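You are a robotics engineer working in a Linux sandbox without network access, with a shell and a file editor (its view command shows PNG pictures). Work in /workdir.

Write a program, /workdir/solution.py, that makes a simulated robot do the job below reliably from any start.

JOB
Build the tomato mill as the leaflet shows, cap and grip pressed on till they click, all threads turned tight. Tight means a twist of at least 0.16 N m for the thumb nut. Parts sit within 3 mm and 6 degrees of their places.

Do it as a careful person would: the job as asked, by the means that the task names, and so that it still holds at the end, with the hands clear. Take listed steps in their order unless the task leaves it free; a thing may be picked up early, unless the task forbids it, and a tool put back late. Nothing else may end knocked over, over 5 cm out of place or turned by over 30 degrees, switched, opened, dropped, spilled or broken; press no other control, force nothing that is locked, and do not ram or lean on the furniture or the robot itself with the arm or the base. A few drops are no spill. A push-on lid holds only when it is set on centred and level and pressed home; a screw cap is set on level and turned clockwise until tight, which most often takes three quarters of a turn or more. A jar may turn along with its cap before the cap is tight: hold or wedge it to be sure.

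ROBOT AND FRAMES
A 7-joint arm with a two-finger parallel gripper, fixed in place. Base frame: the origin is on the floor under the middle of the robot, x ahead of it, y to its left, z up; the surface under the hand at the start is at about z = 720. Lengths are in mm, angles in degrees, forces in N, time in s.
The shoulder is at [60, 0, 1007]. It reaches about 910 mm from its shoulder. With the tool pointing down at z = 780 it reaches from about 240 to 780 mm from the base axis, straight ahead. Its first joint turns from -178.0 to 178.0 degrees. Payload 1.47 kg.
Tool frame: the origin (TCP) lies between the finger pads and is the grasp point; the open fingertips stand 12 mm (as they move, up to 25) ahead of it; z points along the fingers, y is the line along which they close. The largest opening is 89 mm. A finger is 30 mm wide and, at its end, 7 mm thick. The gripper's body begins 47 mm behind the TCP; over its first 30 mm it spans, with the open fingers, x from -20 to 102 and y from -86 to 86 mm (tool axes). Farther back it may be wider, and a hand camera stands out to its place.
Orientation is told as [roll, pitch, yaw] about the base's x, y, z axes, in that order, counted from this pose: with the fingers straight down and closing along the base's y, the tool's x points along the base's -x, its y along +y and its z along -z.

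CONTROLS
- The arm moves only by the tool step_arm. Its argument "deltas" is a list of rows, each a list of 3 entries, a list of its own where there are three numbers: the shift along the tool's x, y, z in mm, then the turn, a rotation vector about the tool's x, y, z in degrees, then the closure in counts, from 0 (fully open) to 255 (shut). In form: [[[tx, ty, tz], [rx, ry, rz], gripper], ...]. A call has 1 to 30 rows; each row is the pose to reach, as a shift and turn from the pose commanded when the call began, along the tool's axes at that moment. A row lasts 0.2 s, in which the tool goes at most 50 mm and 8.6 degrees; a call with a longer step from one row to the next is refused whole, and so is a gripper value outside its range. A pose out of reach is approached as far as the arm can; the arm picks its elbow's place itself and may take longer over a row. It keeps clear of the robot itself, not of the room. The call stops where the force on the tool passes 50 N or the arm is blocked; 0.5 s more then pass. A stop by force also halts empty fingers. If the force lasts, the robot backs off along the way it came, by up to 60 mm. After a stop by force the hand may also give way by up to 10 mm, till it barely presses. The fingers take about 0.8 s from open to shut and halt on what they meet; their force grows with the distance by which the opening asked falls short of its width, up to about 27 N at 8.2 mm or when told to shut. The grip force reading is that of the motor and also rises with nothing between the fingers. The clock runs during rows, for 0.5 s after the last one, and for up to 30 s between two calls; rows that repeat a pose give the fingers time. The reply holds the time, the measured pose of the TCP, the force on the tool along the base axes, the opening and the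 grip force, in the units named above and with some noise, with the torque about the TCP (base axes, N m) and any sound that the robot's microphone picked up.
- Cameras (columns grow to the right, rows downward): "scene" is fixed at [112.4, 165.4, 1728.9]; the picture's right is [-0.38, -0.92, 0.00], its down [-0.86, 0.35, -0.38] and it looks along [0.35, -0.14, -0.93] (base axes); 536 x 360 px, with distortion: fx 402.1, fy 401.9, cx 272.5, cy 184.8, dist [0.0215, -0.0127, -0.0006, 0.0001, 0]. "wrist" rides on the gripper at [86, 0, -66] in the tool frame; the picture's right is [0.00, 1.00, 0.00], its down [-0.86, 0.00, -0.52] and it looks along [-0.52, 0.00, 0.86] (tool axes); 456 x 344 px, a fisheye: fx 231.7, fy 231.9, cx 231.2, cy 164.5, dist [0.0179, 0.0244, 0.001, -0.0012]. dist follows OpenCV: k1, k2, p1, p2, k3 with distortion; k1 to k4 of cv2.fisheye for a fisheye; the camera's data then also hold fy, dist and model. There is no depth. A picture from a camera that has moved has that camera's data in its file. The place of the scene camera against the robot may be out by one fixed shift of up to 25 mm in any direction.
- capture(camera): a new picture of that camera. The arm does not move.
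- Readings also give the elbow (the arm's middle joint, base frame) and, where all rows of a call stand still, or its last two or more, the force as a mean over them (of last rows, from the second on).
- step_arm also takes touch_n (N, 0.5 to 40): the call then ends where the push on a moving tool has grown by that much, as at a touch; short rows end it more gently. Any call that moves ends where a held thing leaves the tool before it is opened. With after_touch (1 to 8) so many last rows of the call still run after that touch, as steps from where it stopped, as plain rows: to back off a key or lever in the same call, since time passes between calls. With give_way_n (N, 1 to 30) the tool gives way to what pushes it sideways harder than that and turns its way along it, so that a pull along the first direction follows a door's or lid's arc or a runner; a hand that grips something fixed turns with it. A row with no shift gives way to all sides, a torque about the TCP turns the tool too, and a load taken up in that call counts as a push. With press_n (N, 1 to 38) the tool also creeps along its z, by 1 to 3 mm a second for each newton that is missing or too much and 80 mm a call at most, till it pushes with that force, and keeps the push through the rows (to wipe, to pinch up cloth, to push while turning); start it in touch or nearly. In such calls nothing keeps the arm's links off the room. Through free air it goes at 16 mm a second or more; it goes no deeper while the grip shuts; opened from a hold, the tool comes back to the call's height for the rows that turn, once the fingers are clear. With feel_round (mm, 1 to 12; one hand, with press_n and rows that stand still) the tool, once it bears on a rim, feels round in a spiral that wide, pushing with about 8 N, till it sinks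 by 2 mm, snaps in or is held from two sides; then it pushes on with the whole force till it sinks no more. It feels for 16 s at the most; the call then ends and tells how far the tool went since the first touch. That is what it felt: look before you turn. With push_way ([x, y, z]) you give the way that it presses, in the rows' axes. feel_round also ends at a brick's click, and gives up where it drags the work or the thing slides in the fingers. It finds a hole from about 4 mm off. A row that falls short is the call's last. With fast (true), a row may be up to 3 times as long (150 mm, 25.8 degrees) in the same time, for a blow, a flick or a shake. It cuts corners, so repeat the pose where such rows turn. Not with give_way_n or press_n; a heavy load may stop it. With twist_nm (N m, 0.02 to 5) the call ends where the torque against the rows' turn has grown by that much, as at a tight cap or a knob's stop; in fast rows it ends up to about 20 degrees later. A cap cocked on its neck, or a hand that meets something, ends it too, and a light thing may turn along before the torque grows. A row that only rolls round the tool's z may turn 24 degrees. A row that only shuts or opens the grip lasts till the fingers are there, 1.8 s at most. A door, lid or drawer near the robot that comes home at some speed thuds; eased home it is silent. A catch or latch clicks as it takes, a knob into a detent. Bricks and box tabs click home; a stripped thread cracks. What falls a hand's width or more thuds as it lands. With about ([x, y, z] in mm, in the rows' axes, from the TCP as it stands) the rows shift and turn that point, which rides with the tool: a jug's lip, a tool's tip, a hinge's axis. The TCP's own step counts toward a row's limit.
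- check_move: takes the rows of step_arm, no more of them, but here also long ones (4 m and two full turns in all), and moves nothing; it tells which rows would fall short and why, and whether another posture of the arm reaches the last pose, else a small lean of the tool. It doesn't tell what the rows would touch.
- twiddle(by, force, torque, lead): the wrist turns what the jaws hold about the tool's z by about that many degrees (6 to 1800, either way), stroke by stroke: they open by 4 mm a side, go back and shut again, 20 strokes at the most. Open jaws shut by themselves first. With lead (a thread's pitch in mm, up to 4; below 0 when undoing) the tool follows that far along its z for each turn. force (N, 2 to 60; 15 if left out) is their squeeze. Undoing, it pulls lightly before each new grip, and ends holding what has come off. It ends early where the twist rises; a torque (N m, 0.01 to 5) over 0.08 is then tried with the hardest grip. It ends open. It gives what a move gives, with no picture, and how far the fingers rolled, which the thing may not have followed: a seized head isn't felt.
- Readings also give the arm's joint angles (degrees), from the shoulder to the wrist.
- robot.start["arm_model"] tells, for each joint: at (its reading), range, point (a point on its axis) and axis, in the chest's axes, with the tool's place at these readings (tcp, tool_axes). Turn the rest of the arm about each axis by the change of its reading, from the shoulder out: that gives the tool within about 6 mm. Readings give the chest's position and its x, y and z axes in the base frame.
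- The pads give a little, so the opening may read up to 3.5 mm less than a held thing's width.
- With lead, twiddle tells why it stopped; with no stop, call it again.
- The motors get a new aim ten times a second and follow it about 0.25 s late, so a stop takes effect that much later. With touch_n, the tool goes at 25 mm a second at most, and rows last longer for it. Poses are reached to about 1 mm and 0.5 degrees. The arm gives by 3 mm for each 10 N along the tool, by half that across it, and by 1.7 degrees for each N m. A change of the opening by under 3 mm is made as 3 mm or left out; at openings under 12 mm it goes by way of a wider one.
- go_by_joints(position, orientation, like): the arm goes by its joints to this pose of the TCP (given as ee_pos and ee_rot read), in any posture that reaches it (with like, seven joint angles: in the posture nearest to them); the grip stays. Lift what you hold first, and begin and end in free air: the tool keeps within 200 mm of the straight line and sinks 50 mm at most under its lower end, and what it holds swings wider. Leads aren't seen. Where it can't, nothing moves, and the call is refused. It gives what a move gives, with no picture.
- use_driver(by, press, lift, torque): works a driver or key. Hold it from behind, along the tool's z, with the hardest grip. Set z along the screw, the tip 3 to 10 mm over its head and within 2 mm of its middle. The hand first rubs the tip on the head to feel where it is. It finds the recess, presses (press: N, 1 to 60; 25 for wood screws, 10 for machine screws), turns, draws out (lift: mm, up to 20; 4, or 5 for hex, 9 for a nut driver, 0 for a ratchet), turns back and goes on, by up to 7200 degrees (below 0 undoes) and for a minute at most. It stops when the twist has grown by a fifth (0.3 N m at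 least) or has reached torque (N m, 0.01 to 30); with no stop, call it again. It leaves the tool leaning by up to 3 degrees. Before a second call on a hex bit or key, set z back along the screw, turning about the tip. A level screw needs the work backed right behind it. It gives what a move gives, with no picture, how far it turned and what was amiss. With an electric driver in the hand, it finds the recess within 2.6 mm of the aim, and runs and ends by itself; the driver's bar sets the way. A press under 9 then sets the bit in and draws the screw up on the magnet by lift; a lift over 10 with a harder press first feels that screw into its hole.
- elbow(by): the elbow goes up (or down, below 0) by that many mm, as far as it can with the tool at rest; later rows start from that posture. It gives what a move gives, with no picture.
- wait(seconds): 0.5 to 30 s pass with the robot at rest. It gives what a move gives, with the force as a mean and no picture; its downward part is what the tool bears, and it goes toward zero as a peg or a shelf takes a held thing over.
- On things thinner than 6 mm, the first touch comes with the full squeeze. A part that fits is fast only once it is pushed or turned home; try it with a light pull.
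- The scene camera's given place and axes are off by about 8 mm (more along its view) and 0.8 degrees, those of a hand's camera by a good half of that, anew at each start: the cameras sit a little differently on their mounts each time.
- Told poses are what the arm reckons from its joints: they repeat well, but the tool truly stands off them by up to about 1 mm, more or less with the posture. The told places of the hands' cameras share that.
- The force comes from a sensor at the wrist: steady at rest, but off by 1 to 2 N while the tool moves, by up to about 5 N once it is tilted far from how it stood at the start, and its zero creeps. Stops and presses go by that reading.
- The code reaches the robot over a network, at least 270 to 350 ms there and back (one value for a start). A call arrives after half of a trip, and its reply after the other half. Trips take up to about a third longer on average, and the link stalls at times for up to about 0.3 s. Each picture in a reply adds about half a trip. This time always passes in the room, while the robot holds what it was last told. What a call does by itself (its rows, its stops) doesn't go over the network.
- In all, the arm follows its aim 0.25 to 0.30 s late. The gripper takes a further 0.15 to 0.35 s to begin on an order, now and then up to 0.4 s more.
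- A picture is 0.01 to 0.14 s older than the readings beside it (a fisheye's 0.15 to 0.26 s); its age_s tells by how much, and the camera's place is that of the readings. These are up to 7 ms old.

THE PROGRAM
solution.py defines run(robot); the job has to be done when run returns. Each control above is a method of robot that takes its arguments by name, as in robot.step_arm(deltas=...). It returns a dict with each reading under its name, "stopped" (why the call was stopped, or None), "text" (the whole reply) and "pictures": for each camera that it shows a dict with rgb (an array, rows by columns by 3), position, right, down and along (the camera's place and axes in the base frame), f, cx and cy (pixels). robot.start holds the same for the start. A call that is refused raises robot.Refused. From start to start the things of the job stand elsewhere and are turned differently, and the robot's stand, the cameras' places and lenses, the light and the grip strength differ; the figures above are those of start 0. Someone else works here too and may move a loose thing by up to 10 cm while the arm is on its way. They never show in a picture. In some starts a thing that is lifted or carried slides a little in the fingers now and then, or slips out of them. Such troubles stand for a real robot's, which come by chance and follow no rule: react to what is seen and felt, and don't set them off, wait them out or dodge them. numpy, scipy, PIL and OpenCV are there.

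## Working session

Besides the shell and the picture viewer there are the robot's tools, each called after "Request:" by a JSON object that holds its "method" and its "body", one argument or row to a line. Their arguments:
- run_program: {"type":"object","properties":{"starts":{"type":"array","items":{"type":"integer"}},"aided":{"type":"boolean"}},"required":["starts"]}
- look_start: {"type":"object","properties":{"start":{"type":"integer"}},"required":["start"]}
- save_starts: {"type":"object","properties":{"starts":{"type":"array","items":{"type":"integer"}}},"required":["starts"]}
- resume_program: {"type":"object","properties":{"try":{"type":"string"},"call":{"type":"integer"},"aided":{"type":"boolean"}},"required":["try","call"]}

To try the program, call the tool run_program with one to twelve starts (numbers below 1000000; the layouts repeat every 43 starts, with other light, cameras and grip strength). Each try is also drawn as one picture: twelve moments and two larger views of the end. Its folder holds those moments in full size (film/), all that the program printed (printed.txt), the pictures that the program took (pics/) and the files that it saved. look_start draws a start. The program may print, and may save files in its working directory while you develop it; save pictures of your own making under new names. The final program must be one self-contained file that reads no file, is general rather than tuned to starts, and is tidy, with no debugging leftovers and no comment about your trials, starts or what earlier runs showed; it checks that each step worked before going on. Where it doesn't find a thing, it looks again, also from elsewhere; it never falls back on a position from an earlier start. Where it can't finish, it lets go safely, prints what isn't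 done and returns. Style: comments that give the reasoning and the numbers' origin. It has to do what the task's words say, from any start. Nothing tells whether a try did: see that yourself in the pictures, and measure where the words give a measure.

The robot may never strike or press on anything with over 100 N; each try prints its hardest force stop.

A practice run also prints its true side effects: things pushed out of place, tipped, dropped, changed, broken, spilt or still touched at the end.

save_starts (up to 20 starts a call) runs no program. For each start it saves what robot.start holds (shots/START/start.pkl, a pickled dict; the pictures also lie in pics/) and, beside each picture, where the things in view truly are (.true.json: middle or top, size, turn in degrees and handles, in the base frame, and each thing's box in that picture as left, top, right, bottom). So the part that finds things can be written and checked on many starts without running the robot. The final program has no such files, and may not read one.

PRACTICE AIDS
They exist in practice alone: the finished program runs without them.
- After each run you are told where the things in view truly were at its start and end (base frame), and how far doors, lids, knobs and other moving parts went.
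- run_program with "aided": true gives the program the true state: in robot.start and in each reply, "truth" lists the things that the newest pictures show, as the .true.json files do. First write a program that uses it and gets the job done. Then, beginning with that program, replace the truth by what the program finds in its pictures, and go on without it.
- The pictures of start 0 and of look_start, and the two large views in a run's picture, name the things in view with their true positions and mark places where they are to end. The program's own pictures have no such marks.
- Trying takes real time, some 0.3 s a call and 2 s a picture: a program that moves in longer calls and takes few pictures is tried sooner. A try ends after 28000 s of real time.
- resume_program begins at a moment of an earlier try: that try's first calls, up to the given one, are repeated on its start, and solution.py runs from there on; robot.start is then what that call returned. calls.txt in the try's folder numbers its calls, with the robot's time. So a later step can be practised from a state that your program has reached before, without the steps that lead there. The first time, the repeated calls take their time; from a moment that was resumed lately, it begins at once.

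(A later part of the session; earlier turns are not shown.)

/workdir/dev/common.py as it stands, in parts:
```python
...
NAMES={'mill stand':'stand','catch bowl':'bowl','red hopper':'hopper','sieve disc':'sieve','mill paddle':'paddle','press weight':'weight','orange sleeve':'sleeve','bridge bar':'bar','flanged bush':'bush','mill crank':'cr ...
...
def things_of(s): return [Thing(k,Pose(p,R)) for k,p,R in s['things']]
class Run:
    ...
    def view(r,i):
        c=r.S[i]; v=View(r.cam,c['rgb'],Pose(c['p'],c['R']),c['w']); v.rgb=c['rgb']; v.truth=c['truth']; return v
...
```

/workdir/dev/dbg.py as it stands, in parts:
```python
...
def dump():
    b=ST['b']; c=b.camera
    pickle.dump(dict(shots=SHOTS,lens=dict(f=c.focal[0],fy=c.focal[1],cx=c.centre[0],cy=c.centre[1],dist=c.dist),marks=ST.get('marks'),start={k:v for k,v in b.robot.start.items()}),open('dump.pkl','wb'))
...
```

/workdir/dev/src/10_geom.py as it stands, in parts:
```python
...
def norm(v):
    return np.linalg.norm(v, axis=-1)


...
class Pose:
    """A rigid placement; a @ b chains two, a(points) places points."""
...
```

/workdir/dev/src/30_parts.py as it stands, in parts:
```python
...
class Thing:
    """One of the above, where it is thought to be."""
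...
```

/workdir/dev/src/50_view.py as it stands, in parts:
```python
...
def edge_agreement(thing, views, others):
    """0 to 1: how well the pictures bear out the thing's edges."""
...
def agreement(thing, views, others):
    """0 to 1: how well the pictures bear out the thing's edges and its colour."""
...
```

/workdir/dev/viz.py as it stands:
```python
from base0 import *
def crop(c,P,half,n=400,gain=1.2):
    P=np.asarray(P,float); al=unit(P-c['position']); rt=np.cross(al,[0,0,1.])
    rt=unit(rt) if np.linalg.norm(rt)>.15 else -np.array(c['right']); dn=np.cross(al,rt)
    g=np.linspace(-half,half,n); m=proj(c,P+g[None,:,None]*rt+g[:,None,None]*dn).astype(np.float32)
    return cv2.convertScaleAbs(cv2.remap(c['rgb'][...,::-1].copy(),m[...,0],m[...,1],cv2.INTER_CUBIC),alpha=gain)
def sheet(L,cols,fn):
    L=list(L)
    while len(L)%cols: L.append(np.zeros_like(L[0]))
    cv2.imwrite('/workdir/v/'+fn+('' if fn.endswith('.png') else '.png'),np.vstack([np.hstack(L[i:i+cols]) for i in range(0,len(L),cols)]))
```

```bash
cd /workdir/dev; cat src/50_view*; sed -n '/^class Arm/,$p' src/40_hand*
```

```text
# ---------------------------------------------------------------- pictures

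def tint(rgb):
    """log(red/green), log(blue/green) and log brightness: shade moves only the last."""
    r, g, b = np.moveaxis(np.log(rgb.astype(np.float32) + 4), -1, 0)
    return np.stack([r - g, b - g, (r + g + b) / 3], -1)


# Tints against white, as measured on the parts: the palest and the deepest hue,
# the scatter about the line between them, and the least and greatest brightness.
GREEN = (-0.28, -0.09), (-0.60, -0.17), 0.06, -1.8, 0.1
RED = (0.70, 0.05), (1.90, 0.00), 0.16, -2.2, 0.2
STEEL = (-0.03, 0.05), (-0.09, 0.10), 0.04, -0.6, 0.7
COLOURS = {
    'stand': GREEN, 'bar': GREEN, 'hopper': RED, 'cap': RED, 'sieve': STEEL, 'paddle': STEEL, 'crank': STEEL,
    'bowl': ((0.00, -0.03), (0.03, -0.08), 0.03, -0.7, 0.5),
    'bush': ((0.00, 0.00), (0.02, -0.03), 0.04, -0.55, 0.7),
    'weight': ((-0.27, 0.32), (-0.95, 0.70), 0.09, -1.8, 0.3),
    'sleeve': ((0.44, -0.52), (0.85, -1.35), 0.11, -1.9, 0.3),
    'nut': ((0.08, -0.50), (0.26, -1.45), 0.10, -2.1, 0.5),
    'grip': ((0.19, -0.25), (0.26, -0.35), 0.05, -0.62, 0.3),
    'board': ((-0.08, 0.11), (-0.14, 0.18), 0.04, -1.3, -0.6),
    'leaflet': ((0.00, 0.00), (-0.01, 0.01), 0.08, -0.9, 0.2),
}


def sample(image, uv, how=cv2.INTER_LINEAR):
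    grid = np.float32(uv).reshape(len(uv), -1, 2)
    return cv2.remap(image, grid, None, how).reshape(uv.shape[:-1] + image.shape[2:])


class Camera:
    """The wrist camera: its fisheye lens, its place on the hand, and what white looks like to it."""

    def __init__(self, picture, tool):
        self.focal, self.centre = np.array([picture['f'], picture['fy']]), np.array([picture['cx'], picture['cy']])
        self.dist, self.size = np.array(picture['dist'], float), np.array(picture['rgb'].shape[1::-1])
        axes = Rotation.from_matrix(np.array([picture[k] for k in ('right', 'down', 'along')]).T).as_matrix()
        self.mount = tool.inverse() @ Pose(picture['position'], axes)
        self.white = np.zeros(3, np.float32)

    def project(self, local):
        off = np.maximum(np.hypot(local[..., 0], local[..., 1]), 1e-9)
        angle = np.arctan2(off, local[..., 2])
        scale = angle * np.polyval(np.r_[self.dist[::-1], 1], angle ** 2) / off
        return local[..., :2] * scale[..., None] * self.focal + self.centre

    def frames(self, uv, border=5):
        """Inside the picture? Its corners, beyond 1.1 radians from the middle, are black."""
        inside = (np.abs(uv - self.size / 2) < self.size / 2 - border).all(-1)
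        return inside & (norm((uv - self.centre) / self.focal) < 1.1)

    def balance(self, views):
        """White is the paper under the work: the brightest pixels, but for those that may be overexposed."""
        tints = np.vstack([view.tint[:200:3, ::3].reshape(-1, 3) for view in views])
        pale = tints[:, 2] - np.abs(tints[:, :2]).max(1)
        low, high = np.percentile(pale, (94, 97))
        self.white = np.median(tints[(pale >= low) & (pale <= high)], axis=0)


class View:
    """A picture, with where the hand was and how far it was open."""

    def __init__(self, camera, rgb, tool, width):
        self.camera, self.tool, self.width = camera, tool, width
        self.load = []      # what the hand held then, once that is known
        self.lab = cv2.cvtColor(np.float32(rgb) / 255, cv2.COLOR_RGB2Lab) * np.float32([2.55, 1.5, 1.5])
        self.tint = tint(cv2.GaussianBlur(np.float32(rgb), (0, 0), 0.7))
        self.likenesses = {}

    @property
    def pose(self):
        return self.tool @ self.camera.mount

    def project(self, points):
        return self.camera.project(self.pose.local(points))

    def likeness(self, colour, shade=0.0):
        """For each pixel, 0 to 1: how well it matches the colour, which may be darker by `shade`."""
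        if (colour, shade) not in self.likenesses:
            pale, deep, scatter, darkest, brightest = (np.float32(c) for c in colour)
            t = self.tint - self.camera.white
            hue, span = t[..., :2] - pale, deep - pale
            off = norm(hue - np.clip(hue @ span / (span @ span), 0, 1)[..., None] * span)
            lit = np.minimum(t[..., 2] - darkest + shade, brightest - t[..., 2])
            self.likenesses[colour, shade] = np.exp(-0.5 * (off / scatter) ** 2) * np.clip(0.5 + lit / 0.3, 0, 1)
        return self.likenesses[colour, shade]

    def blank(self, mask, solids, pose):
        """Set the mask to 0 where these solids are in the picture."""
        eye = pose.local(self.pose.p)
        for solid in solids:
            points = self.pose.local(pose(np.vstack([points for points, _ in solid.edges(eye, 8)])))
            if (ahead := points[:, 2] > 0).any():
                cv2.fillConvexPoly(mask, cv2.convexHull(np.int32(self.camera.project(points[ahead]))), 0)
        return mask

    def free(self):
        """1 where the hand is not in the picture."""
        mask = self.blank(np.ones(self.lab.shape[:2], np.float32), hand_shape(round(self.width)).solids[:-2], self.tool)
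        return cv2.erode(mask, np.ones((9, 9)))

    def unexplained(self, things, colour):
        """1 where the picture shows neither the hand, a part that is known, nor a known thing of this colour."""
        mask = self.free.copy()
        for thing in things + self.load:
            if thing.kind in COUNT or thing.kind == 'stand' and colour is GREEN:
                self.blank(mask, thing.shape.solids, thing.pose)
        return mask

    def sees(self, thing, local, others):
        """Which of these points of the thing are hidden neither by itself, the hand nor other things?"""
        points, eye = thing.pose(local), self.pose.p
        seen = self.camera.frames(self.project(points))
        starts = points + unit(eye - points)
        screens = [(thing.shape, thing.pose, -0.15), (hand_shape(round(self.width)), self.tool, 0.6)]
        screens += [(t.shape, t.pose, 0.3) for t in others + self.load if t is not thing]
        for shape, pose, margin in screens:
            if seen.any():
                seen[seen] = ~shape.blocks(pose.local(starts[seen]), pose.local(eye), margin)
        return seen

    def outline(self, thing, others):
        """The visible edges of the thing, in its own frame: points some 4 pixels apart, and tangents."""
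        step = max(norm(thing.middle - self.pose.p) / 60, thing.shape.radius / 30)
        points, tangents = thing.shape.edges(thing.pose.local(self.pose.p), step)
        seen = self.sees(thing, points, others)
        points, tangents = points[seen], tangents[seen]
        apart = np.unique(np.round(self.project(thing.pose(points)) / 2.5), axis=0, return_index=True)[1]
        return points[apart], tangents[apart]

    def match(self, thing, outline, reach):
        """Look across each edge point for the picture's edge, up to `reach` pixels off.

        Gives the points, how many pixels each edge lies off, how clear it is (0 to 1),
        and how many pixels a point would go that way per mm of shift.
        """
        points = thing.pose(outline[0])
        uv = self.project(points)
        slopes = np.stack([self.project(points + 0.1 * e) - uv for e in np.eye(3)], -1) / 0.1
        along = unit(np.einsum('nij,nj->ni', slopes, outline[1] @ thing.pose.R.T))
        across = along[:, ::-1] * [1, -1]
        offsets = np.arange(-reach - 2, reach + 2.1, 0.5)
        comb = uv[:, None] + across[:, None] * offsets[:, None]
        profile = sum(sample(self.lab, comb + k * along[:, None], cv2.INTER_CUBIC) for k in (-1, 0, 1)) / 3
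        contrast = norm(profile[:, 2:] - profile[:, :-2])
        before, here, after = contrast[:, 2:-4], contrast[:, 3:-3], contrast[:, 4:-2]
        merit = (here >= before) * (here > after) * np.sqrt(here) * np.exp(-(offsets[4:-4] / reach) ** 2)
        like = sample(self.likeness(COLOURS[thing.kind]), comb)
        merit *= 0.35 + np.maximum(like[:, :-8], like[:, 8:])     # the thing's own edge has its colour beside it
        best = np.arange(len(uv)), merit.argmax(1)
        a, b, c = before[best], here[best], after[best]
        off = offsets[4:-4][best[1]] + np.clip(0.25 * (a - c) / np.minimum(a - 2 * b + c, -1e-6), -0.5, 0.5)
        clear = np.clip((b - 3) / 10, 0, 1) * (merit[best] > 0)
        return points, off, clear, np.einsum('ni,nij->nj', across, slopes)


# How far a thing may be from where it is thought: mm along x, y, z and degrees about them.
LEVEL = (20, 20, 0.01, 0.01, 0.01, 20)
FLAT = (20, 20, 0.3, 0.2, 0.2, 20)
FREE = (20, 20, 20, 30, 30, 30)


def fit(groups, views, others, spread=FREE, reaches=(8, 5, 3, 2, 1.5), axes=None, about=None, calibrate=False):
    """Move each group of things, as one body, till its edges lie on those in the pictures.

    Robust Gauss-Newton, with a search that narrows from round to round. `spread` counts along
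    `axes` and about the point `about`. With `calibrate` the camera's mount is found too.
    """
    axes = np.eye(3) if axes is None else axes
    camera, count = views[0].camera, len(groups)
    stiffness = np.r_[np.tile(1 / np.square(spread), count), np.full(6, 0.01 if calibrate else 1e12)]
    gone, pivots = np.zeros(6 * count + 6), [(g[0].middle if about is None else about).copy() for g in groups]
    members = [(k, thing, view) for k, group in enumerate(groups) for thing in group for view in views]
    for n, reach in enumerate(reaches):
        if n % 2 == 0:
            outlines = [view.outline(thing, others) for _, thing, view in members]
        found = []
        for (k, thing, view), outline in zip(members, outlines):
            if len(outline[0]):
                points, off, clear, slope = view.match(thing, outline, reach)
                J, eye = np.zeros((len(off), len(gone))), view.pose
                J[:, -6:] = -np.c_[slope @ eye.R, np.radians(np.cross(points - eye.p, slope)) @ eye.R]
                J[:, 6 * k:6 * k + 6] = np.c_[slope @ axes, np.radians(np.cross(points - pivots[k], slope)) @ axes]
                found.append((J, off, clear))
        if not found:
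            return
        J, off, clear = (np.concatenate(f) for f in zip(*found))
        move = np.zeros(len(gone))
        for scale in np.geomspace(2 * reach, max(0.8, reach / 2), 6):
            weight = clear / (1 + ((off - J @ move) / scale) ** 2) ** 2
            move = np.linalg.solve((J.T * weight) @ J + np.diag(stiffness), (J.T * weight) @ off - stiffness * gone)
        gone += move
        camera.mount = camera.mount @ Pose(move[-6:-3], turn(move[-3:]))
        for group, pivot, (shift, spin) in zip(groups, pivots, move.reshape(-1, 2, 3) @ axes.T):
            for thing in group:
                thing.pose = thing.pose.turned(turn(spin), pivot).shifted(shift)
            pivot += shift


SURE = 0.3      # from close by a real part agrees by 0.4 to 0.85, something like it by 0.25 at most


def edge_agreement(thing, views, others):
    """0 to 1: how well the pictures bear out the thing's edges."""
    marks = [np.zeros(5)]
    for view in views:
        outline = view.outline(thing, others)
        if len(outline[0]):
            _, off, clear, slope = view.match(thing, outline, 3)
            marks.append(clear * np.exp(-0.5 * (off / (0.8 + 0.3 * norm(slope))) ** 2))
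    return np.concatenate(marks).mean()


def agreement(thing, views, others):
    """0 to 1: how well the pictures bear out the thing's edges and its colour."""
    colours = [np.zeros(1)]
    for view in views:
        skin = thing.shape.coat[view.sees(thing, thing.shape.coat, others)]
        if len(skin):
            shade = 0.4 if norm(view.pose.p - thing.middle) < 280 else 0.0     # from close by, the hand takes the light
            colours.append(sample(view.likeness(COLOURS[thing.kind], shade), view.project(thing.pose(skin))))
    return edge_agreement(thing, views, others) * np.sqrt(np.concatenate(colours).mean())


def wrong_end(thing, views):
    """Is the dark mouth of a cap or grip at the end that was taken for the closed one?"""
    ring, doubt = [turn(Z * a)[:, 0] * 6.5 for a in range(0, 360, 30)], 0.0
    for view, (z, side) in itertools.product(views, ((0, -1), (2 * thing.shape.middle[2], 1))):
        facing = side * unit(view.pose.p - thing.pose(Z * z)) @ thing.pose.axis
        if facing > 0.15:
            light = sample(view.tint, view.project(thing.pose(np.vstack([0 * X, ring]) + Z * z)))[:, 2]
            # A mouth is a good 0.4 darker in log brightness than the face round it, a closed end not at all.
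            doubt += side * facing * (min(np.median(light[1:]) - light[0], 0.6) - 0.2)
    return doubt > 0


def footprint(thing, cell):
    """A filter for the thing's shape from above: it gives 1 where the colour fills it and no more."""
    skin = thing.pose(thing.shape.skin(cell)) - thing.middle
    band, size = round((5 + thing.shape.radius / 10) / cell), round(thing.shape.radius / cell)
    inside = np.zeros((2 * (size + band) + 3,) * 2, np.float32)
    if thing.kind == 'leaflet':     # it leans: only its foot is near the table
        skin = skin[skin[:, 2] < skin[:, 2].min() + 50]
    inside[tuple((np.round(skin[:, :2] / cell).astype(int) + len(inside) // 2).T)] = 1
    inside = cv2.morphologyEx(inside, cv2.MORPH_CLOSE, np.ones((3, 3)))
    around = cv2.dilate(inside, cv2.getStructuringElement(cv2.MORPH_ELLIPSE, (2 * band + 1,) * 2)) - inside
    if thing.kind == 'leaflet':
        around[:, round(skin[:, 1].max() / cell) + len(inside) // 2:] = 0
    return inside / inside.sum() - around / around.sum()


def yaws_for(kind, rest, step):
    """The turns about the vertical at which a thing that lies so looks different."""
    return range(0, PERIOD.get(kind, 1) if norm(rest) % 180 == 0 or kind == 'grip' else 360, step)


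def sightings(kind, rests, views, others, centre, radius, yaws):
    """The likeliest places for a thing: its colour is mapped onto the table and searched for its footprint."""
    shape = SHAPES[kind]
    cell = np.clip(shape.radius / 22, 2, 6)
    side = np.arange(-radius - shape.radius, radius + shape.radius, cell)
    grid = np.stack(np.meshgrid(centre[0] + side, centre[1] + side, [TABLE + SEEN_AT.get(kind, 20)], indexing='ij'), -1)
    grid = grid[:, :, 0]
    total, weights = np.zeros(grid.shape[:2], np.float32), np.full(grid.shape[:2], 1e-6, np.float32)
    for view in views:
        uv = view.project(grid)
        closeness = (400 / norm(grid - view.pose.p)) ** 8       # so steep that the nearest picture all but decides
        weight = view.camera.frames(uv) * sample(view.unexplained(others, COLOURS[kind]), uv) * closeness
        total += weight * sample(view.likeness(COLOURS[kind]), uv)
        weights += weight
    colour, poses = total / weights, []
    answer, which = np.full(colour.shape, -1, np.float32), np.zeros(colour.shape, int)
    if kind == 'leaflet':       # unlike the plain paper on the table, it is a patchwork of white and print
        share = cv2.GaussianBlur(colour, (0, 0), 1.2)
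        colour = 4 * share * (1 - share)
    for rest in rests:
        mask = footprint(Thing(kind, Pose(R=turn(rest))), cell)
        for yaw in yaws or yaws_for(kind, rest, 6 if shape.radius > 100 else 20):
            spin = cv2.getRotationMatrix2D((len(mask) // 2,) * 2, yaw, 1)
            one = cv2.filter2D(colour, -1, cv2.warpAffine(mask, spin, mask.shape))
            which[one > answer], answer = len(poses), np.maximum(one, answer)
            poses.append(turn(Z * yaw) @ turn(rest))
    # Within 240 mm of the base there is only the robot's own stand. Parts are likeliest on and near the boards.
    answer *= (norm(grid[..., :2] - centre[:2]) < radius) * (norm(grid[..., :2]) > 240)
    plates = [t.shape.box.distance(t.pose.local(grid)) for t in others if t.kind in ('stand', 'board')]
    if kind in COUNT and plates:
        answer /= 1 + (np.maximum(np.min(plates, axis=0), 0) / 250) ** 2
    for other in others:
        if other.kind not in ('stand', 'board') or other.kind == kind:
            answer[other.shape.box.distance(other.pose.local(grid)) < (15 if other.kind == 'leaflet' else 1)] = 0
    for _ in range(6 if kind == 'grip' else 4):     # much is the colour of wood
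        at = np.unravel_index(answer.argmax(), answer.shape)
        if answer[at] < 0.12:
            return
        yield rested(kind, poses[which[at]], grid[at], BOARD if kind in COUNT else TABLE), answer[at]
        answer[norm(grid - grid[at]) < 0.9 * shape.radius] = 0


def rested(kind, R, place, floor):
    """A thing turned by R, with its middle over `place` and its lowest point at `floor`."""
    shape = SHAPES[kind]
    return Thing(kind, Pose([*(place - R @ shape.middle)[:2], floor - (shape.skin(4) @ R[2]).min()], R))


def nearest(views, thing, count):
    """The views that show the thing from closest by."""
    shown = [v for v in views if v.camera.frames(uv := v.project(thing.middle[None]), 12)[0] and sample(v.free, uv)[0]]
    return sorted(shown or views, key=lambda v: norm(v.pose.p - thing.middle))[:count]


def postures(thing):
    """Ways in which the thing might be turned where it is."""
    R = thing.pose.R
    yaw = turn(Z * heading(R[:, 2 if thing.kind in SMALL else 0]))
    if thing.kind == 'paddle':
        return [R @ turn(Z * a) for a in range(0, 360, 40)]
    if thing.kind == 'crank':
        return [R] + [yaw @ turn(Z * a) @ turn(X * b) for a in (0, 180) for b in (0, 90, -90)]
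    if thing.kind in SMALL:
        leans = [(0, 0), (0, 180)] + [(a, 90) for a in range(0, 360, 45)] + [(a, 40) for a in range(0, 360, 60)]
        return [R, R @ turn(Y * 180)] + [yaw @ turn(Z * a) @ turn(Y * b) for a, b in leans]
    if thing.kind in ('sieve', 'bowl'):     # over a board's edge they lean by some 10 degrees
        return [R, yaw] + [turn(Z * a) @ turn(Y * 10) for a in range(0, 360, 60)]
    return [R]


def float_height(thing, others):
    """How far the thing is above the table, the boards or the stand's plate."""
    points = thing.pose(thing.shape.skin(4))
    floor = np.full(len(points), TABLE)
    for other in others:
        if other.kind in ('board', 'stand') and thing.kind not in ('board', 'stand', 'leaflet'):
            floor[(np.abs(other.pose.local(points)[:, :2]) < other.shape.box.half[:2] - 2).all(1)] = BOARD
    return (points[:, 2] - floor).min()


def unsupported(thing, others):
    """How far the thing is from resting on the floor under it or on another part."""
    afloat = float_height(thing, others)
    if afloat < 3:
        return abs(afloat)
    under = thing.pose(thing.shape.skin(4))
    under = under[under[:, 2] < thing.middle[2]]
    return min([afloat] + [abs(t.distance(under, afloat)) for t in others if t.kind in COUNT or t.kind == 'stand'])


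def settle(thing, views, others, rounds, spread=FREE, turns=postures):
    """The pose near the thing's that the pictures bear out best, and its agreement with them.

    A fit only finds the nearest match, so it starts from every posture, and in later
    rounds again from the best place so far and from small jolts of the best poses.
    While the agreement is poor, a large part is tried as it lies after a fall too.
    """
    def guess(parent, R, shift=0):
        return Thing(thing.kind, Pose(parent.pose(heart) + shift - R @ heart, R))

    random, ranked, others = np.random.default_rng(0), [], [t for t in others if t is not thing]
    heart, jolt = thing.shape.coat.mean(0), np.minimum(np.array(spread) / 3, [3] * 3 + [200 / thing.shape.radius] * 3)
    for n in range(rounds):
        best, score = ranked[0] if ranked else (thing, 0)
        rotations = turns(best)
        if n and score < 2 * SURE and thing.kind in TUMBLED:
            rotations += [turn(Z * (heading(best.pose.R[:, 0]) + yaw)) @ turn(rest)
                          for rest in [0 * X] + TUMBLED[thing.kind] for yaw in yaws_for(thing.kind, rest, 36)]
        guesses = [guess(best, R) for R in rotations]
        for (parent, _), _ in itertools.product(ranked[:2], range(3)):
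            shift, spin = random.normal(0, jolt).reshape(2, 3)
            guesses.append(guess(parent, turn(spin) @ parent.pose.R, shift))
        for one in guesses:
            fit([[one]], views, others, spread, (9, 6, 4, 3, 2))
            ranked.append((one, agreement(one, views, others) / (1 + max(unsupported(one, others) - 3, 0) / 12)))
        ranked.sort(key=lambda pair: -pair[1])
        if ranked[0][1] < score + 0.02 and (score > 2 * SURE or n > 2):     # nothing more is to be gained
            break
    return ranked[0]


def identify(kind, views, others, centre, radius, yaws=None):
    """Things of this kind that the pictures may show round `centre`, each with its agreement, the likeliest first."""
    spread = FLAT if kind in ('stand', 'board', 'leaflet') else (20, 20, 10, 10, 10, 30)
    turns = postures if kind in ('paddle', 'crank', 'grip') else lambda thing: [thing.pose.R]
    found = []
    for rests in [RESTS.get(kind, [0 * X])] + [[rest] for rest in TUMBLED.get(kind, [])]:
        seen = list(sightings(kind, rests, views, others, centre, radius, yaws))
        for thing, answer in [pair for pair in seen if pair[1] >= 0.6 * seen[0][1]]:
            thing, score = settle(thing, nearest(views, thing, 3), others, 2, spread, turns)
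            if not any(t.kind == kind and norm(t.middle - thing.middle) < thing.shape.radius / 2 for t in others):
                found.append((thing, score, answer))
        if any(score > 1.5 * SURE for _, score, _ in found):
            break
    return [entry[:2] for entry in sorted(found, key=lambda entry: -entry[1] * np.sqrt(entry[2]))]


class Arm:
    """The robot's controls in base-frame poses, with its latest readings."""

    def __init__(self, robot):
        self.robot, self.counts = robot, 0
        self.sounds = ''    # what has been heard since this was last emptied
        self.kinematics = Kinematics(robot.start)
        self.read(robot.start)

    def read(self, reply, aim=None):
        """Take in a reply; True unless the call was stopped."""
        self.stopped = reply.get('stopped')
        self.sounds += ' '.join(line for line in reply['text'].splitlines() if line.startswith('heard'))
        self.pose = Pose(reply['ee_pos'], Rotation.from_euler('xyz', reply['ee_rot'], degrees=True).as_matrix() @ DOWN)
        self.q, self.width = np.array(reply['joint angles']), reply['grip_width']
        # Rows count from the pose last commanded, about which the tool scatters by up to 1 mm.
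        # Where that pose is not known, as after a stop, the measured one stands in for it.
        known = aim and not self.stopped and norm(aim.p - self.pose.p) < 1.8 and twist(aim, self.pose) < 1
        self.aim = aim if known else self.pose
        return not self.stopped

    def hears(self, *sounds):
        """Has one of these been heard? It counts only once."""
        heard = any(sound in self.sounds for sound in sounds)
        for sound in sounds:
            self.sounds = self.sounds.replace(sound, '')
        return heard

    def step(self, poses, **options):
        """Through these poses, one to a row; True unless it was stopped."""
        for call in (poses[k:k + 30] for k in range(0, len(poses), 30)):
            steps = [self.aim.inverse() @ pose for pose in call]
            rows = [[step.p.tolist(), turn_of(step.R).tolist(), self.counts] for step in steps]
            yields = 'give_way_n' in options or 'press_n' in options
            if not self.read(self.robot.step_arm(deltas=rows, **options), None if yields else call[-1]):
                return False
        return True

    def line(self, goal, stride=40.0, **options):
        """Straight to the goal, at most `stride` mm a row; a row may go 50 mm and 8.6 degrees."""
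        rows = int(max(norm(goal.p - self.aim.p) / stride, twist(self.aim, goal) / 7.5)) + 1
        return self.step([between(self.aim, goal, share) for share in np.linspace(0, 1, rows + 1)[1:]], **options)

    def sink(self, seat, up):
        """Slowly down along this line to 3 mm past the seat, giving way sideways, till something pushes back.

        The force reads up to 2 N off in motion, and a part that rubs on its guide adds as much again: hence 6 N.
        """
        while (left := (self.aim.p - seat.p) @ up + 3) > 1.5:
            if not self.line(self.aim.shifted(-up * min(left, 47)), 1.6, touch_n=6, give_way_n=1.5) or left < 47:
                break

    def press(self, force, rows, up, **options):
        """Push down along this line with this force."""
        return self.step([self.aim] * rows, press_n=force, push_way=(-up @ self.aim.R).tolist(), **options)

    def by_joints(self, pose, q):
        """To this pose in this posture. Some ways, as through a straight wrist, are refused: rows can follow those."""
        angles = Rotation.from_matrix(pose.R @ DOWN).as_euler('xyz', degrees=True).tolist()
        try:
            reply = self.robot.go_by_joints(position=pose.p.tolist(), orientation=angles, like=q.tolist())
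            return self.read(reply, pose)
        except self.robot.Refused:
            way = [self.kinematics.forward(q)[0] for q in self.kinematics.way(self.q, q)]
            return self.line(way[0]) and self.step(way[1:-1]) and self.line(pose)

    def jaws(self, width):
        self.counts = int(round(255 * np.clip(1 - width / WIDEST, 0, 1)))
        self.step([self.aim])

    def wait(self, seconds):
        self.read(self.robot.wait(seconds=seconds), self.aim)
```

```bash
cd /workdir/runs/034_start385/pics; python -c "
import cv2,numpy as np
a=[cv2.imread(f'{n}_wrist.png') for n in (433,440,442,450)]
im=np.vstack([np.hstack(a[:2]),np.hstack(a[2:])])
cv2.imwrite('/workdir/v/a.png',cv2.resize(im,None,fx=1.5,fy=1.5,interpolation=cv2.INTER_CUBIC))
"
```

```text
[ WARN:0@0.013] global loadsave.cpp:275 findDecoder imread_('433_wrist.png'): can't open/read file: check file path/integrity
[ WARN:0@0.013] global loadsave.cpp:275 findDecoder imread_('440_wrist.png'): can't open/read file: check file path/integrity
[ WARN:0@0.013] global loadsave.cpp:275 findDecoder imread_('442_wrist.png'): can't open/read file: check file path/integrity
Traceback (most recent call last):
  File "<string>", line 4, in <module>
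    im=np.vstack([np.hstack(a[:2]),np.hstack(a[2:])])
                                   ~~~~~~~~~^^^^^^^
ValueError: all the input arrays must have same number of dimensions, but the array at index 0 has 1 dimension(s) and the array at index 1 has 3 dimension(s)
```

View /workdir/v/a.png

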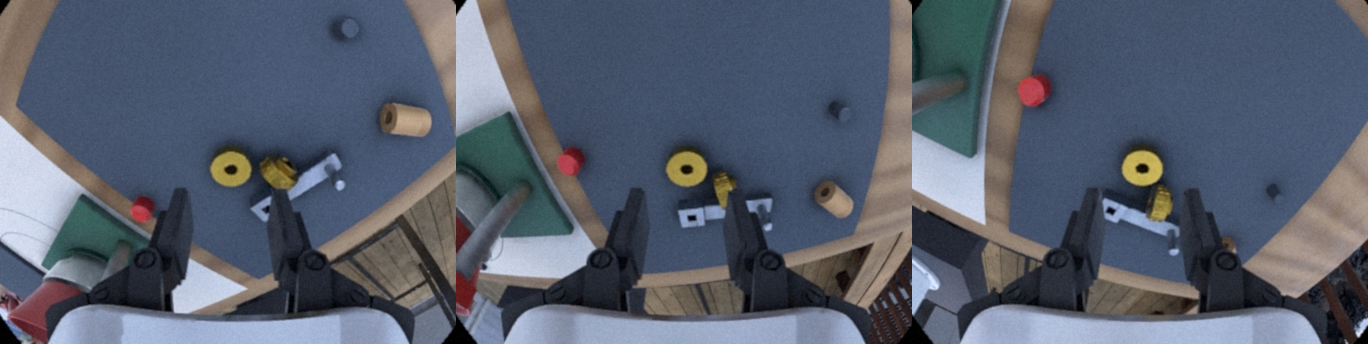

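```bash
cd /workdir/dev; cat common.py | head -60; ls ../runs/034_start385/pics | wc -l;  ls ../runs/034_start385/pics | tail -5
```

```text
import glob,pickle,time,sys,os
D=os.path.dirname(os.path.abspath(__file__))
for f in sorted(glob.glob(D+'/src/*.py')): exec(compile(open(f).read(),f,'exec'))
from viz import sheet
NAMES={'mill stand':'stand','catch bowl':'bowl','red hopper':'hopper','sieve disc':'sieve','mill paddle':'paddle','press weight':'weight','orange sleeve':'sleeve','bridge bar':'bar','flanged bush':'bush','mill crank':'crank','thumb nut':'nut','red cap':'cap','wooden grip':'grip'}
def from_truth(t):
    k=NAMES[t['name']]; P=upright(t['centre'],t['yaw']); return Thing(k,P.shifted(-P.R@SHAPES[k].middle))
SETS=sorted(glob.glob(D+'/../runs/009_*/shots.pkl')+glob.glob(D+'/../runs/010_*/shots.pkl'),key=lambda s:int(s.split('start')[1].split('/')[0]))
def num(s): return int(s.split('start')[1].split('/')[0])
def load(f):
    S=pickle.load(open(f,'rb')); c=S[0]; cam=Camera(c,Pose(c['p'],c['R']))
    V=[View(cam,c['rgb'],Pose(c['p'],c['R']),c['w']) for c in S]
    for v,c in zip(V,S): v.tag=c['tag']; v.truth=c['truth']; v.rgb=c['rgb']
    cam.balance(V[:5]); return cam,V
def overlay(v,things,P,half,n=300,gain=1.1,others=()):
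    k=v.pose; P=np.asarray(P,float); al=unit(P-k.p); rt=np.cross(al,Z); rt=unit(rt) if norm(rt)>.15 else unit(np.cross(al,k.R[:,1])); dn=np.cross(al,rt)
    g=np.linspace(-half,half,n); m=v.project(P+g[None,:,None]*rt+g[:,None,None]*dn).astype(np.float32)
    im=cv2.convertScaleAbs(cv2.remap(v.rgb[...,::-1].copy(),m[...,0],m[...,1],cv2.INTER_CUBIC),alpha=gain)
    for t in things:
        q=t.pose(v.outline(t,list(things)+list(others))[0])-k.p; q=q/(q@al)[:,None]*norm(P-k.p)
        for x,y in zip(q@rt,q@dn): cv2.circle(im,(int(((x/half+1)/2*(n-1))*16),int(((y/half+1)/2*(n-1))*16)),16,(255,0,255),-1,cv2.LINE_AA,4)
    return im
def label(im,s):
    for i,l in enumerate(s.split('\n')): cv2.putText(im,l,(3,13+14*i),0,.45,(0,255,0))
    return im
def cached(n):
    f=[s for s in SETS if num(s)==n][0]; cam,V=load(f); p,R,T=pickle.load(open(D+'/cache_%d.pkl'%n,'rb')); cam.mount=Pose(p,R)
    return cam,V,[Thing(k,Pose(p,R)) for k,p,R in T]
def whole(v,things,s=2,pad=False):
    im=cv2.resize(v.rgb[...,::-1],None,fx=s,fy=s,interpolation=cv2.INTER_CUBIC)
    for t in things:
        for x,y in v.project(t.pose(v.outline(t,things)[0])): cv2.circle(im,(int(((x+.5)*s-.5)*16),int(((y+.5)*s-.5)*16)),int(8*s**.7),(255,0,255),-1,cv2.LINE_AA,4)
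    return im
def measure(items):
    """items: (thing, views, others); prints the mean size of each feature"""
    rows=[]
    for th,views,O in items:
        for v in views:
            o=v.outline(th,O)
            if len(o[0]): W,off,w,G=v.match(th,o,3); rows.append((o[0],o[1],G@th.pose.R,off,w))
    P,T,G,off,w=[np.concatenate(a) for a in zip(*rows)]; sh=th.shape; out=[]
    for s in sh.solids+sh.holes:
        if isinstance(s,Lathe):
            q=P-s.origin; r=np.hypot(q[:,0],q[:,1]); rad=unit(q*[1,1,0]); cur=[]
            for r0,z0 in s.outline:
                if r0: cur.append((f'({r0:g},{z0:g})',(abs(r-r0)<.01)&(abs(q[:,2]-z0)<.01),[rad,Z+0*rad],(r0,z0)))
            for (r0,z0),(r1,z1) in s.sides:
                if abs(z1-z0)>2.5: cur.append((f'side{r0:g},{z0:g}-{z1:g}',(abs(T[:,2])>.1)&(abs(r-r0-(r1-r0)*(q[:,2]-z0)/(z1-z0))<.01)&((q[:,2]-z0)*(q[:,2]-z1)<0),[rad],((r0+r1)/2,)))
            for nm,m,dirs,base in cur:
                if (w[m]>.3).sum()<8: continue
                J=np.stack([(G*d).sum(1)[m] for d in dirs],1); x=np.zeros(len(dirs))
                for it in range(10): ww=w[m]/(1+((off[m]-J@x)/1.)**2)**2; x=np.linalg.solve((J.T*ww)@J+np.eye(len(x))*.1,(J.T*ww)@off[m])
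                out.append(f'{nm}>{",".join(f"{a:.1f}" for a in x+base)}'+(f'@{s.origin[0]:g}' if s.origin[0] else '')+f'[{ww.sum():.0f}/{m.sum()}]')
        elif isinstance(s,Box):
            q=P-s.middle; on=abs(abs(q)-s.half)<.01; m=(on.sum(1)>=2)&(abs(q)<s.half+.01).all(1)
            if m.sum()<8: continue
            J=np.stack([G[m,k]*(on[m,k]&(q[m,k]*sg>0)) for k in range(3) for sg in (-1,1)],1); x=np.zeros(6)
            for it in range(10): ww=w[m]/(1+((off[m]-J@x)/1.)**2)**2; x=np.linalg.solve((J.T*ww)@J+np.eye(6)*.1,(J.T*ww)@off[m])
            out.append('box'+str((np.array([s.middle[k]+sg*s.half[k] for k in range(3) for sg in (-1,1)])+x).round(1).tolist()))
    print(th.kind,' '.join(out))
448
825_wrist.png
827_wrist.json
827_wrist.png
830_wrist.json
830_wrist.png
```

```bash
cd /workdir/dev; sed -n '60,200p' common.py | cut -c1-200; cd ../runs/034_start385/pics; ls *png | tr '\n' ' ' | cut -c1-3000 | tr ' ' '\n' | awk -F_ '$1>440 && $1<500' | tr '\n' ' '
```

```text
    print(th.kind,' '.join(out))
def things_of(s): return [Thing(k,Pose(p,R)) for k,p,R in s['things']]
class Run:
    def __init__(r,name):
        r.d=d=pickle.load(open(D+'/../runs/%s/dump.pkl'%name,'rb')); r.S=d['shots']; r.cam=Camera(d['start']['pictures']['wrist'],Pose()); r.kin=Kinematics(d['start'])
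        s=r.S[-1]['before']; r.cam.mount=Pose(*s['mount']); r.cam.white=s['white']
    def view(r,i):
        c=r.S[i]; v=View(r.cam,c['rgb'],Pose(c['p'],c['R']),c['w']); v.rgb=c['rgb']; v.truth=c['truth']; return v
    def things(r,i,when='after'): return things_of(r.S[i].get(when) or r.S[i]['before'])
    def held(r,i): return r.S[i]['before']['held']
450_wrist.png 452_wrist.png 454_wrist.png 457_wrist.png 460_wrist.png 467_wrist.png 469_wrist.png 477_wrist.png 479_wrist.png 481_wrist.png 483_wrist.png 487_wrist.png 494_wrist.png 496_wrist.png 
```

```bash
cd /workdir/dev; cat > t12.py <<'E'
from common import *
r=Run('034_start385')
idx=[i for i,s in enumerate(r.S) if s.get('call') in (433,440,442,450)]
print(r.S[0].keys(), idx)
if not idx: idx=[114,115,116,117]
a=[r.S[i]['rgb'][...,::-1] for i in idx]
im=np.vstack([np.hstack(a[:2]),np.hstack(a[2:4])])
cv2.imwrite('/workdir/v/a.png',cv2.resize(im,None,fx=1.5,fy=1.5,interpolation=cv2.INTER_CUBIC))
E
python t12.py
```

```text
dict_keys(['rgb', 'p', 'R', 'w', 'truth', 'before', 'n', 'after']) []
```

View /workdir/v/a.png

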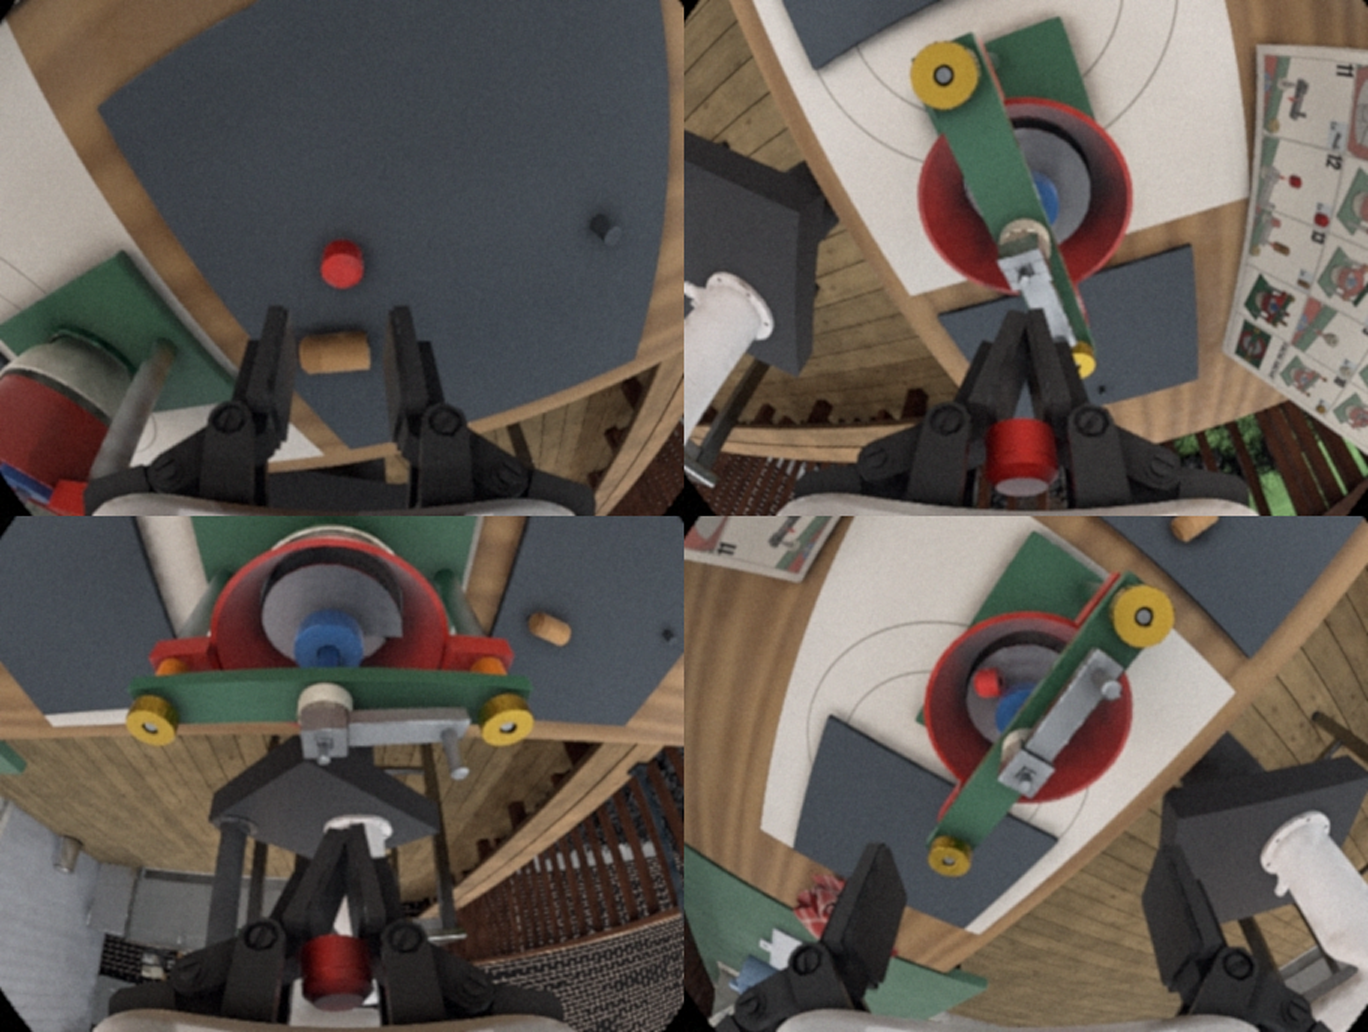

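```bash
cd /workdir/dev; cat dbg.py | head -120; cat hooks.py | head -80
```

```text
# ======================= development harness =======================
import pickle, time, traceback, base64, zlib
LOG=open('log.txt','w'); SHOTS=[]; ST={'n':0,'b':None,'depth':0,'t':0}
NAMES={'mill stand':'stand','catch bowl':'bowl','red hopper':'hopper','sieve disc':'sieve','mill paddle':'paddle','press weight':'weight','orange sleeve':'sleeve','bridge bar':'bar','flanged bush':'bush','mill crank':'crank','thumb nut':'nut','red cap':'cap','wooden grip':'grip'}
np.set_printoptions(suppress=True,linewidth=200)
def log(*a): print(*a,file=LOG,flush=True)
def fm(v,n=1): return '['+' '.join('%.*f'%(n,x) for x in v)+']'
def state():
    b=ST['b']; return dict(things=[(t.kind,t.pose.p.copy(),t.pose.R.copy()) for t in b.things],mill=[b.things.index(t) for t in b.mill if t in b.things],held=b.held.kind if b.held else None,span=getattr(b,'span',0),
        in_hand=(b.in_hand.p,b.in_hand.R) if b.held else None,mount=(b.camera.mount.p,b.camera.mount.R),white=b.camera.white,counts=b.arm.counts,n=ST['n'])
class Spy:
    def __init__(s,r): s.r=r; s.start=r.start; s.Refused=r.Refused
    def __getattr__(s,name):
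        def call(**kw):
            if SHOTS and 'after' not in SHOTS[-1]: SHOTS[-1]['after']=state()
            try: o=getattr(s.r,name)(**kw)
            except s.r.Refused as e: log('  REFUSED',name,e); raise
            ST['n']+=1; b=ST['b']
            if name=='capture':
                SHOTS.append(dict(rgb=o['pictures'][kw['camera']]['rgb'],p=b.arm.pose.p,R=b.arm.pose.R,w=b.arm.width,truth=o.get('truth'),before=state(),n=ST['n'])); log('  #%d picture %d'%(ST['n'],len(SHOTS)-1),*[l for l in o['text'].split('\n') if 'heard' in l]); return o
            ST['t']=o['time_s']; opt={k:v for k,v in kw.items() if k not in('deltas','position','orientation','like','push_way')}
            txt=[l for l in o['text'].split('\n') if not l.startswith(('joints allow','stopped','mean force','time_s','ee_','wrist_force','ft_torque','grip_width','gripper_force','joint angles','elbow','chest','truth'))]
            log('  #%d %.0fs %s%s'%(ST['n'],o['time_s'],name[:4],len(kw['deltas']) if 'deltas' in kw else ''),opt or '','p',fm(o['ee_pos']),'F',fm(o['wrist_force']),'T',fm(o['ft_torque'],2),'w',o['grip_width'],'q',fm(o['joint angles'],0),'STOP '+str(o['stopped']).replace('the force on the tool changed by as much as was asked; the commanded pose now lies on the row\'s line, as far along as the tool got','touch') if o['stopped'] else '',' | '.join(txt)[:300])
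            return o
        return call
def wrapm(cls,name,after):
    f=getattr(cls,name)
    def g(self,*a,**k):
        t0=time.process_time(); r=f(self,*a,**k); s=after(self,r,*a,**k)
        if s: log(name,s,'(%.1fs)'%(time.process_time()-t0))
        return r
    setattr(cls,name,g)
def tr(th):
    T=[t for s in SHOTS[-2:] for t in s['truth'] or [] if NAMES.get(t['name'])==th.kind]
    if not T: return ''
    t=min(T[::-1],key=lambda t:norm(t['centre']-th.middle)); return ' err %s true tilt %d yaw %d'%(fm(th.middle-t['centre']),t['tilt'],t['yaw'])
def sh(th): return '%s %s tilt %.1f yaw %.1f'%(th.kind,fm(th.middle),th.pose.tilt,th.pose.yaw)+tr(th)
def dump():
    b=ST['b']; c=b.camera
    pickle.dump(dict(shots=SHOTS,lens=dict(f=c.focal[0],fy=c.focal[1],cx=c.centre[0],cy=c.centre[1],dist=c.dist),marks=ST.get('marks'),start={k:v for k,v in b.robot.start.items()}),open('dump.pkl','wb'))
exec(HOOKS)
_Builder=Builder
class Builder(_Builder):
    def __init__(s,robot): ST['b']=s; _Builder.__init__(s,robot)
_run=run
def run(robot):
    try:
        if RESUME:
            R=pickle.loads(zlib.decompress(base64.b64decode(RESUME))); spy=Spy(robot); now=robot.start; spy.start=R['start']; b=Builder(spy); s=R['state']; ST['n']=s['n']
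            b.things=[Thing(k,Pose(p,M)) for k,p,M in s['things']]; b.mill=[b.things[i] for i in s['mill']]; b.stand=b.mill[0]; b.camera.mount=Pose(*s['mount']); b.camera.white=s['white']; b.arm.counts=s['counts']
            if s['held'] is not None: b.in_hand=Pose(*s['in_hand']); b.held=Thing(s['held'],Pose(now['ee_pos'])); b.span=s['span']
            ST['marks']=R.get('marks',[]); b.arm.wait(0.5); exec(AFTER,dict(globals(),b=b))
        elif AFTER: exec(AFTER,dict(globals(),spy=Spy(robot)))
        else: _run(Spy(robot))
    except Exception: log(traceback.format_exc()); print(traceback.format_exc()[-400:])
    finally: dump()
_ti=Trouble.__init__
def _tn(s,*a): _ti(s,*a); log('TROUBLE',*a)
Trouble.__init__=_tn
def _ts(s,r,*a,**k):
    return '\n'.join('   '+sh(t) for t in s.things if t not in s.mill or t.kind=='stand')
wrapm(Worker,'take_stock',_ts)
wrapm(Worker,'locate',lambda s,r,t,*a,**k:sh(t)+(' sc '+fm([agreement(t,[v],s.things) for v in r],2) if r else ' NOT THERE'))
wrapm(Planner,'plan',lambda s,r,*a,**k:'lean %d cost %.1f tool %s open %.0f goal %s tilt %.0f'%(r.hold.lean,r.hold.cost,fm(r.hold.tool.p),r.opening,fm(r.goal.p),r.goal.tilt) if r else 'NONE')
def _ih(s,r,*a,**k):
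    old=Pose(*SHOTS[-1]['before']['in_hand']); h=r.load[0]; m=h.shape.middle; v=r.load; r.load=[]; e=edge_agreement(h,[r],s.things); r.load=v
    return 'd %s rot %s sc %.2f '%(fm(s.in_hand(m)-old(m),2),fm(turn_of(s.in_hand.R@old.R.T)),e)+sh(h)
wrapm(Handler,'see_in_hand',_ih)
def _sm(s,r,v,*a,**k):
    return 'd %s sc %.2f '%(fm(s.stand.pose.p-SHOTS[-1]['before']['things'][0][1],2),max(agreement(t,v[-1:],s.things) for t in s.mill[:3]))+sh(s.stand)
wrapm(Builder,'see_mill',_sm)
wrapm(Builder,'see_guide',lambda s,r,step,v:step.on!='stand' and 'sc %.2f '%agreement(s.built(step.on),v,s.things)+sh(s.built(step.on)))
wrapm(Builder,'lower',lambda s,r,step,goal:'%s %s left %s'%(step.kind,r,fm(s.arm.pose.p-(goal@s.in_hand.inverse()).p)))
_sk=Arm.sink
def _sink(s,h,up): _sk(s,h,up); log('   sunk to %.1f'%((s.pose.p-h.p)@up))
Arm.sink=_sink
def _in(s,r,step,t):
    V=[View(s.camera,c['rgb'],Pose(c['p'],c['R']),c['w']) for c in SHOTS[-2:]]
    return '%s off %s sc %.2f '%(r is not None,fm(t.pose.p-s.goal_near(step,t.pose).p),agreement(t,V,s.things))+sh(t)
wrapm(Builder,'inspect',_in)
wrapm(Builder,'do',lambda s,r,step:ST.setdefault('marks',[]).append(state()) or '=== %s call %d mark %d t %.0f'%(step.kind,ST['n'],len(ST['marks'])-1,ST['t']))
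wrapm(Worker,'survey',lambda s,r:ST.setdefault('marks',[]).append(state()) or '=== call %d'%ST['n'])
wrapm(Builder,'finish',lambda s,r:'=== FINISHED call %d t %.0f '%(ST['n'],ST['t'])+sh(s.built('crank'))+' | '+sh(s.built('paddle'))+' | stand yaw %.1f'%s.stand.pose.yaw)
wrapm(Builder,'screw',lambda s,r:'%s q %s'%(r,fm(s.arm.q,0)))
wrapm(Builder,'pinch',lambda s,r,*a:str(r))
wrapm(Builder,'press',lambda s,r,t:t.kind+' '+str(r))
wrapm(Builder,'swing',lambda s,r,g,a:'%.1f'%a)
wrapm(Builder,'find_mill',lambda s,r:sh(s.stand))
wrapm(Handler,'set_down',lambda s,r,g:'tilt %.0f'%g.tilt)
wrapm(Builder,'tap',lambda s,r,step,goal:'%s %s left %s'%(step.kind,r,fm(s.arm.pose.p-(goal@s.in_hand.inverse()).p)))
```

```bash
cd /workdir/dev; cat > t13.py <<'E'
from common import *
import sys
rows=[]
for d in sorted(glob.glob('../runs/03[134]_*')+glob.glob('../runs/028_*')+glob.glob('../runs/030_*')):
    name=os.path.basename(d)
    if not os.path.exists(d+'/dump.pkl'): continue
    r=Run(name)
    for i,s in enumerate(r.S):
        a=s.get('after')
        if not a or not s['before']['held'] or a['held']!=s['before']['held']: continue
        v=r.view(i); th=Thing(a['held'],v.tool@Pose(*a['in_hand'])); T=things_of(a)
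        e=edge_agreement(th,[v],T); g=agreement(th,[v],T)
        tt=[t for t in s['truth'] or [] if NAMES.get(t['name'])==th.kind]
        err=min([norm(t['centre']-th.middle) for t in tt] or [-1])
        rows.append((name,s['n'],th.kind,e,g,(g/max(e,1e-6))**2,a['span'],s['w'],err))
pickle.dump(rows,open('t13.pkl','wb'))
for k in sorted({r[2] for r in rows}):
    R=[r for r in rows if r[2]==k]; good=[r for r in R if 0<=r[8]<6]
    pc=lambda j:np.percentile([r[j] for r in good],(0,1,10,50)).round(2)
    print(k,len(R),len(good),'edge',pc(3),'agree',pc(4),'colour',pc(5),'dw',np.percentile([r[7]-r[6] for r in good],(0,1,50,99,100)).round(1))
print()
for r in rows:
    if not 0<=r[8]<6: print(r[:3],np.round(r[3:],2))
E
OMP_NUM_THREADS=1 timeout 550 python t13.py
```

```text
bar 92 92 edge [0.7  0.71 0.76 0.83] agree [0.5  0.52 0.64 0.73] colour [0.38 0.39 0.63 0.79] dw [0. 0. 0. 0. 0.]
bowl 94 94 edge [0.45 0.48 0.54 0.62] agree [0.42 0.43 0.48 0.54] colour [0.53 0.53 0.71 0.77] dw [-0.4 -0.4  0.   0.4  0.4]
bush 96 96 edge [0.63 0.67 0.72 0.77] agree [0.5  0.51 0.56 0.64] colour [0.48 0.54 0.58 0.71] dw [-0.9 -0.8  0.   0.   0. ]
cap 97 95 edge [0.55 0.59 0.68 0.76] agree [0.4  0.45 0.52 0.63] colour [0.38 0.51 0.55 0.68] dw [-0.4 -0.   0.   0.   0. ]
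crank 99 98 edge [0.68 0.68 0.73 0.8 ] agree [0.3  0.44 0.57 0.66] colour [0.17 0.36 0.58 0.68] dw [0. 0. 0. 0. 0.]
grip 124 124 edge [0.48 0.51 0.64 0.77] agree [0.   0.01 0.1  0.3 ] colour [0.   0.   0.02 0.14] dw [-0.5 -0.4  0.   0.   0.4]
hopper 96 96 edge [0.66 0.67 0.7  0.75] agree [0.54 0.54 0.57 0.61] colour [0.59 0.6  0.63 0.68] dw [0. 0. 0. 0. 0.]
nut 223 219 edge [0.42 0.55 0.81 0.85] agree [0.22 0.28 0.61 0.68] colour [0.21 0.25 0.53 0.65] dw [-2.5 -0.6  0.   0.   0. ]
paddle 99 99 edge [0.59 0.68 0.76 0.83] agree [0.54 0.56 0.66 0.72] colour [0.62 0.64 0.71 0.76] dw [-0.6 -0.6  0.   0.   0. ]
sieve 96 96 edge [0.65 0.65 0.69 0.75] agree [0.57 0.58 0.61 0.67] colour [0.65 0.69 0.71 0.83] dw [-0.4 -0.4  0.   0.   0. ]
sleeve 198 198 edge [0.54 0.6  0.69 0.75] agree [0.26 0.36 0.49 0.58] colour [0.22 0.25 0.47 0.6 ] dw [-1.3 -0.9  0.   0.   0.5]
weight 92 92 edge [0.73 0.75 0.78 0.85] agree [0.59 0.6  0.63 0.7 ] colour [0.41 0.45 0.51 0.74] dw [-0.7 -0.4  0.   0.   0. ]

('028_start39', 320, 'nut') [ 0.56  0.38  0.45 27.2  26.8   8.98]
('028_start39', 323, 'nut') [ 0.54  0.34  0.41 27.2  26.8   9.03]
('028_start6', 331, 'nut') [ 0.73  0.7   0.91 27.9  27.9   6.55]
('028_start6', 334, 'nut') [ 0.7   0.65  0.87 27.9  27.9   6.46]
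('030_start29', 121, 'crank') [0.57 0.44 0.61 8.   8.   6.07]
('034_start385', 440, 'cap') [ 0.35  0.    0.   18.5  15.1  54.82]
('034_start385', 442, 'cap') [ 0.2  0.   0.  18.5 15.1 53.1]
```

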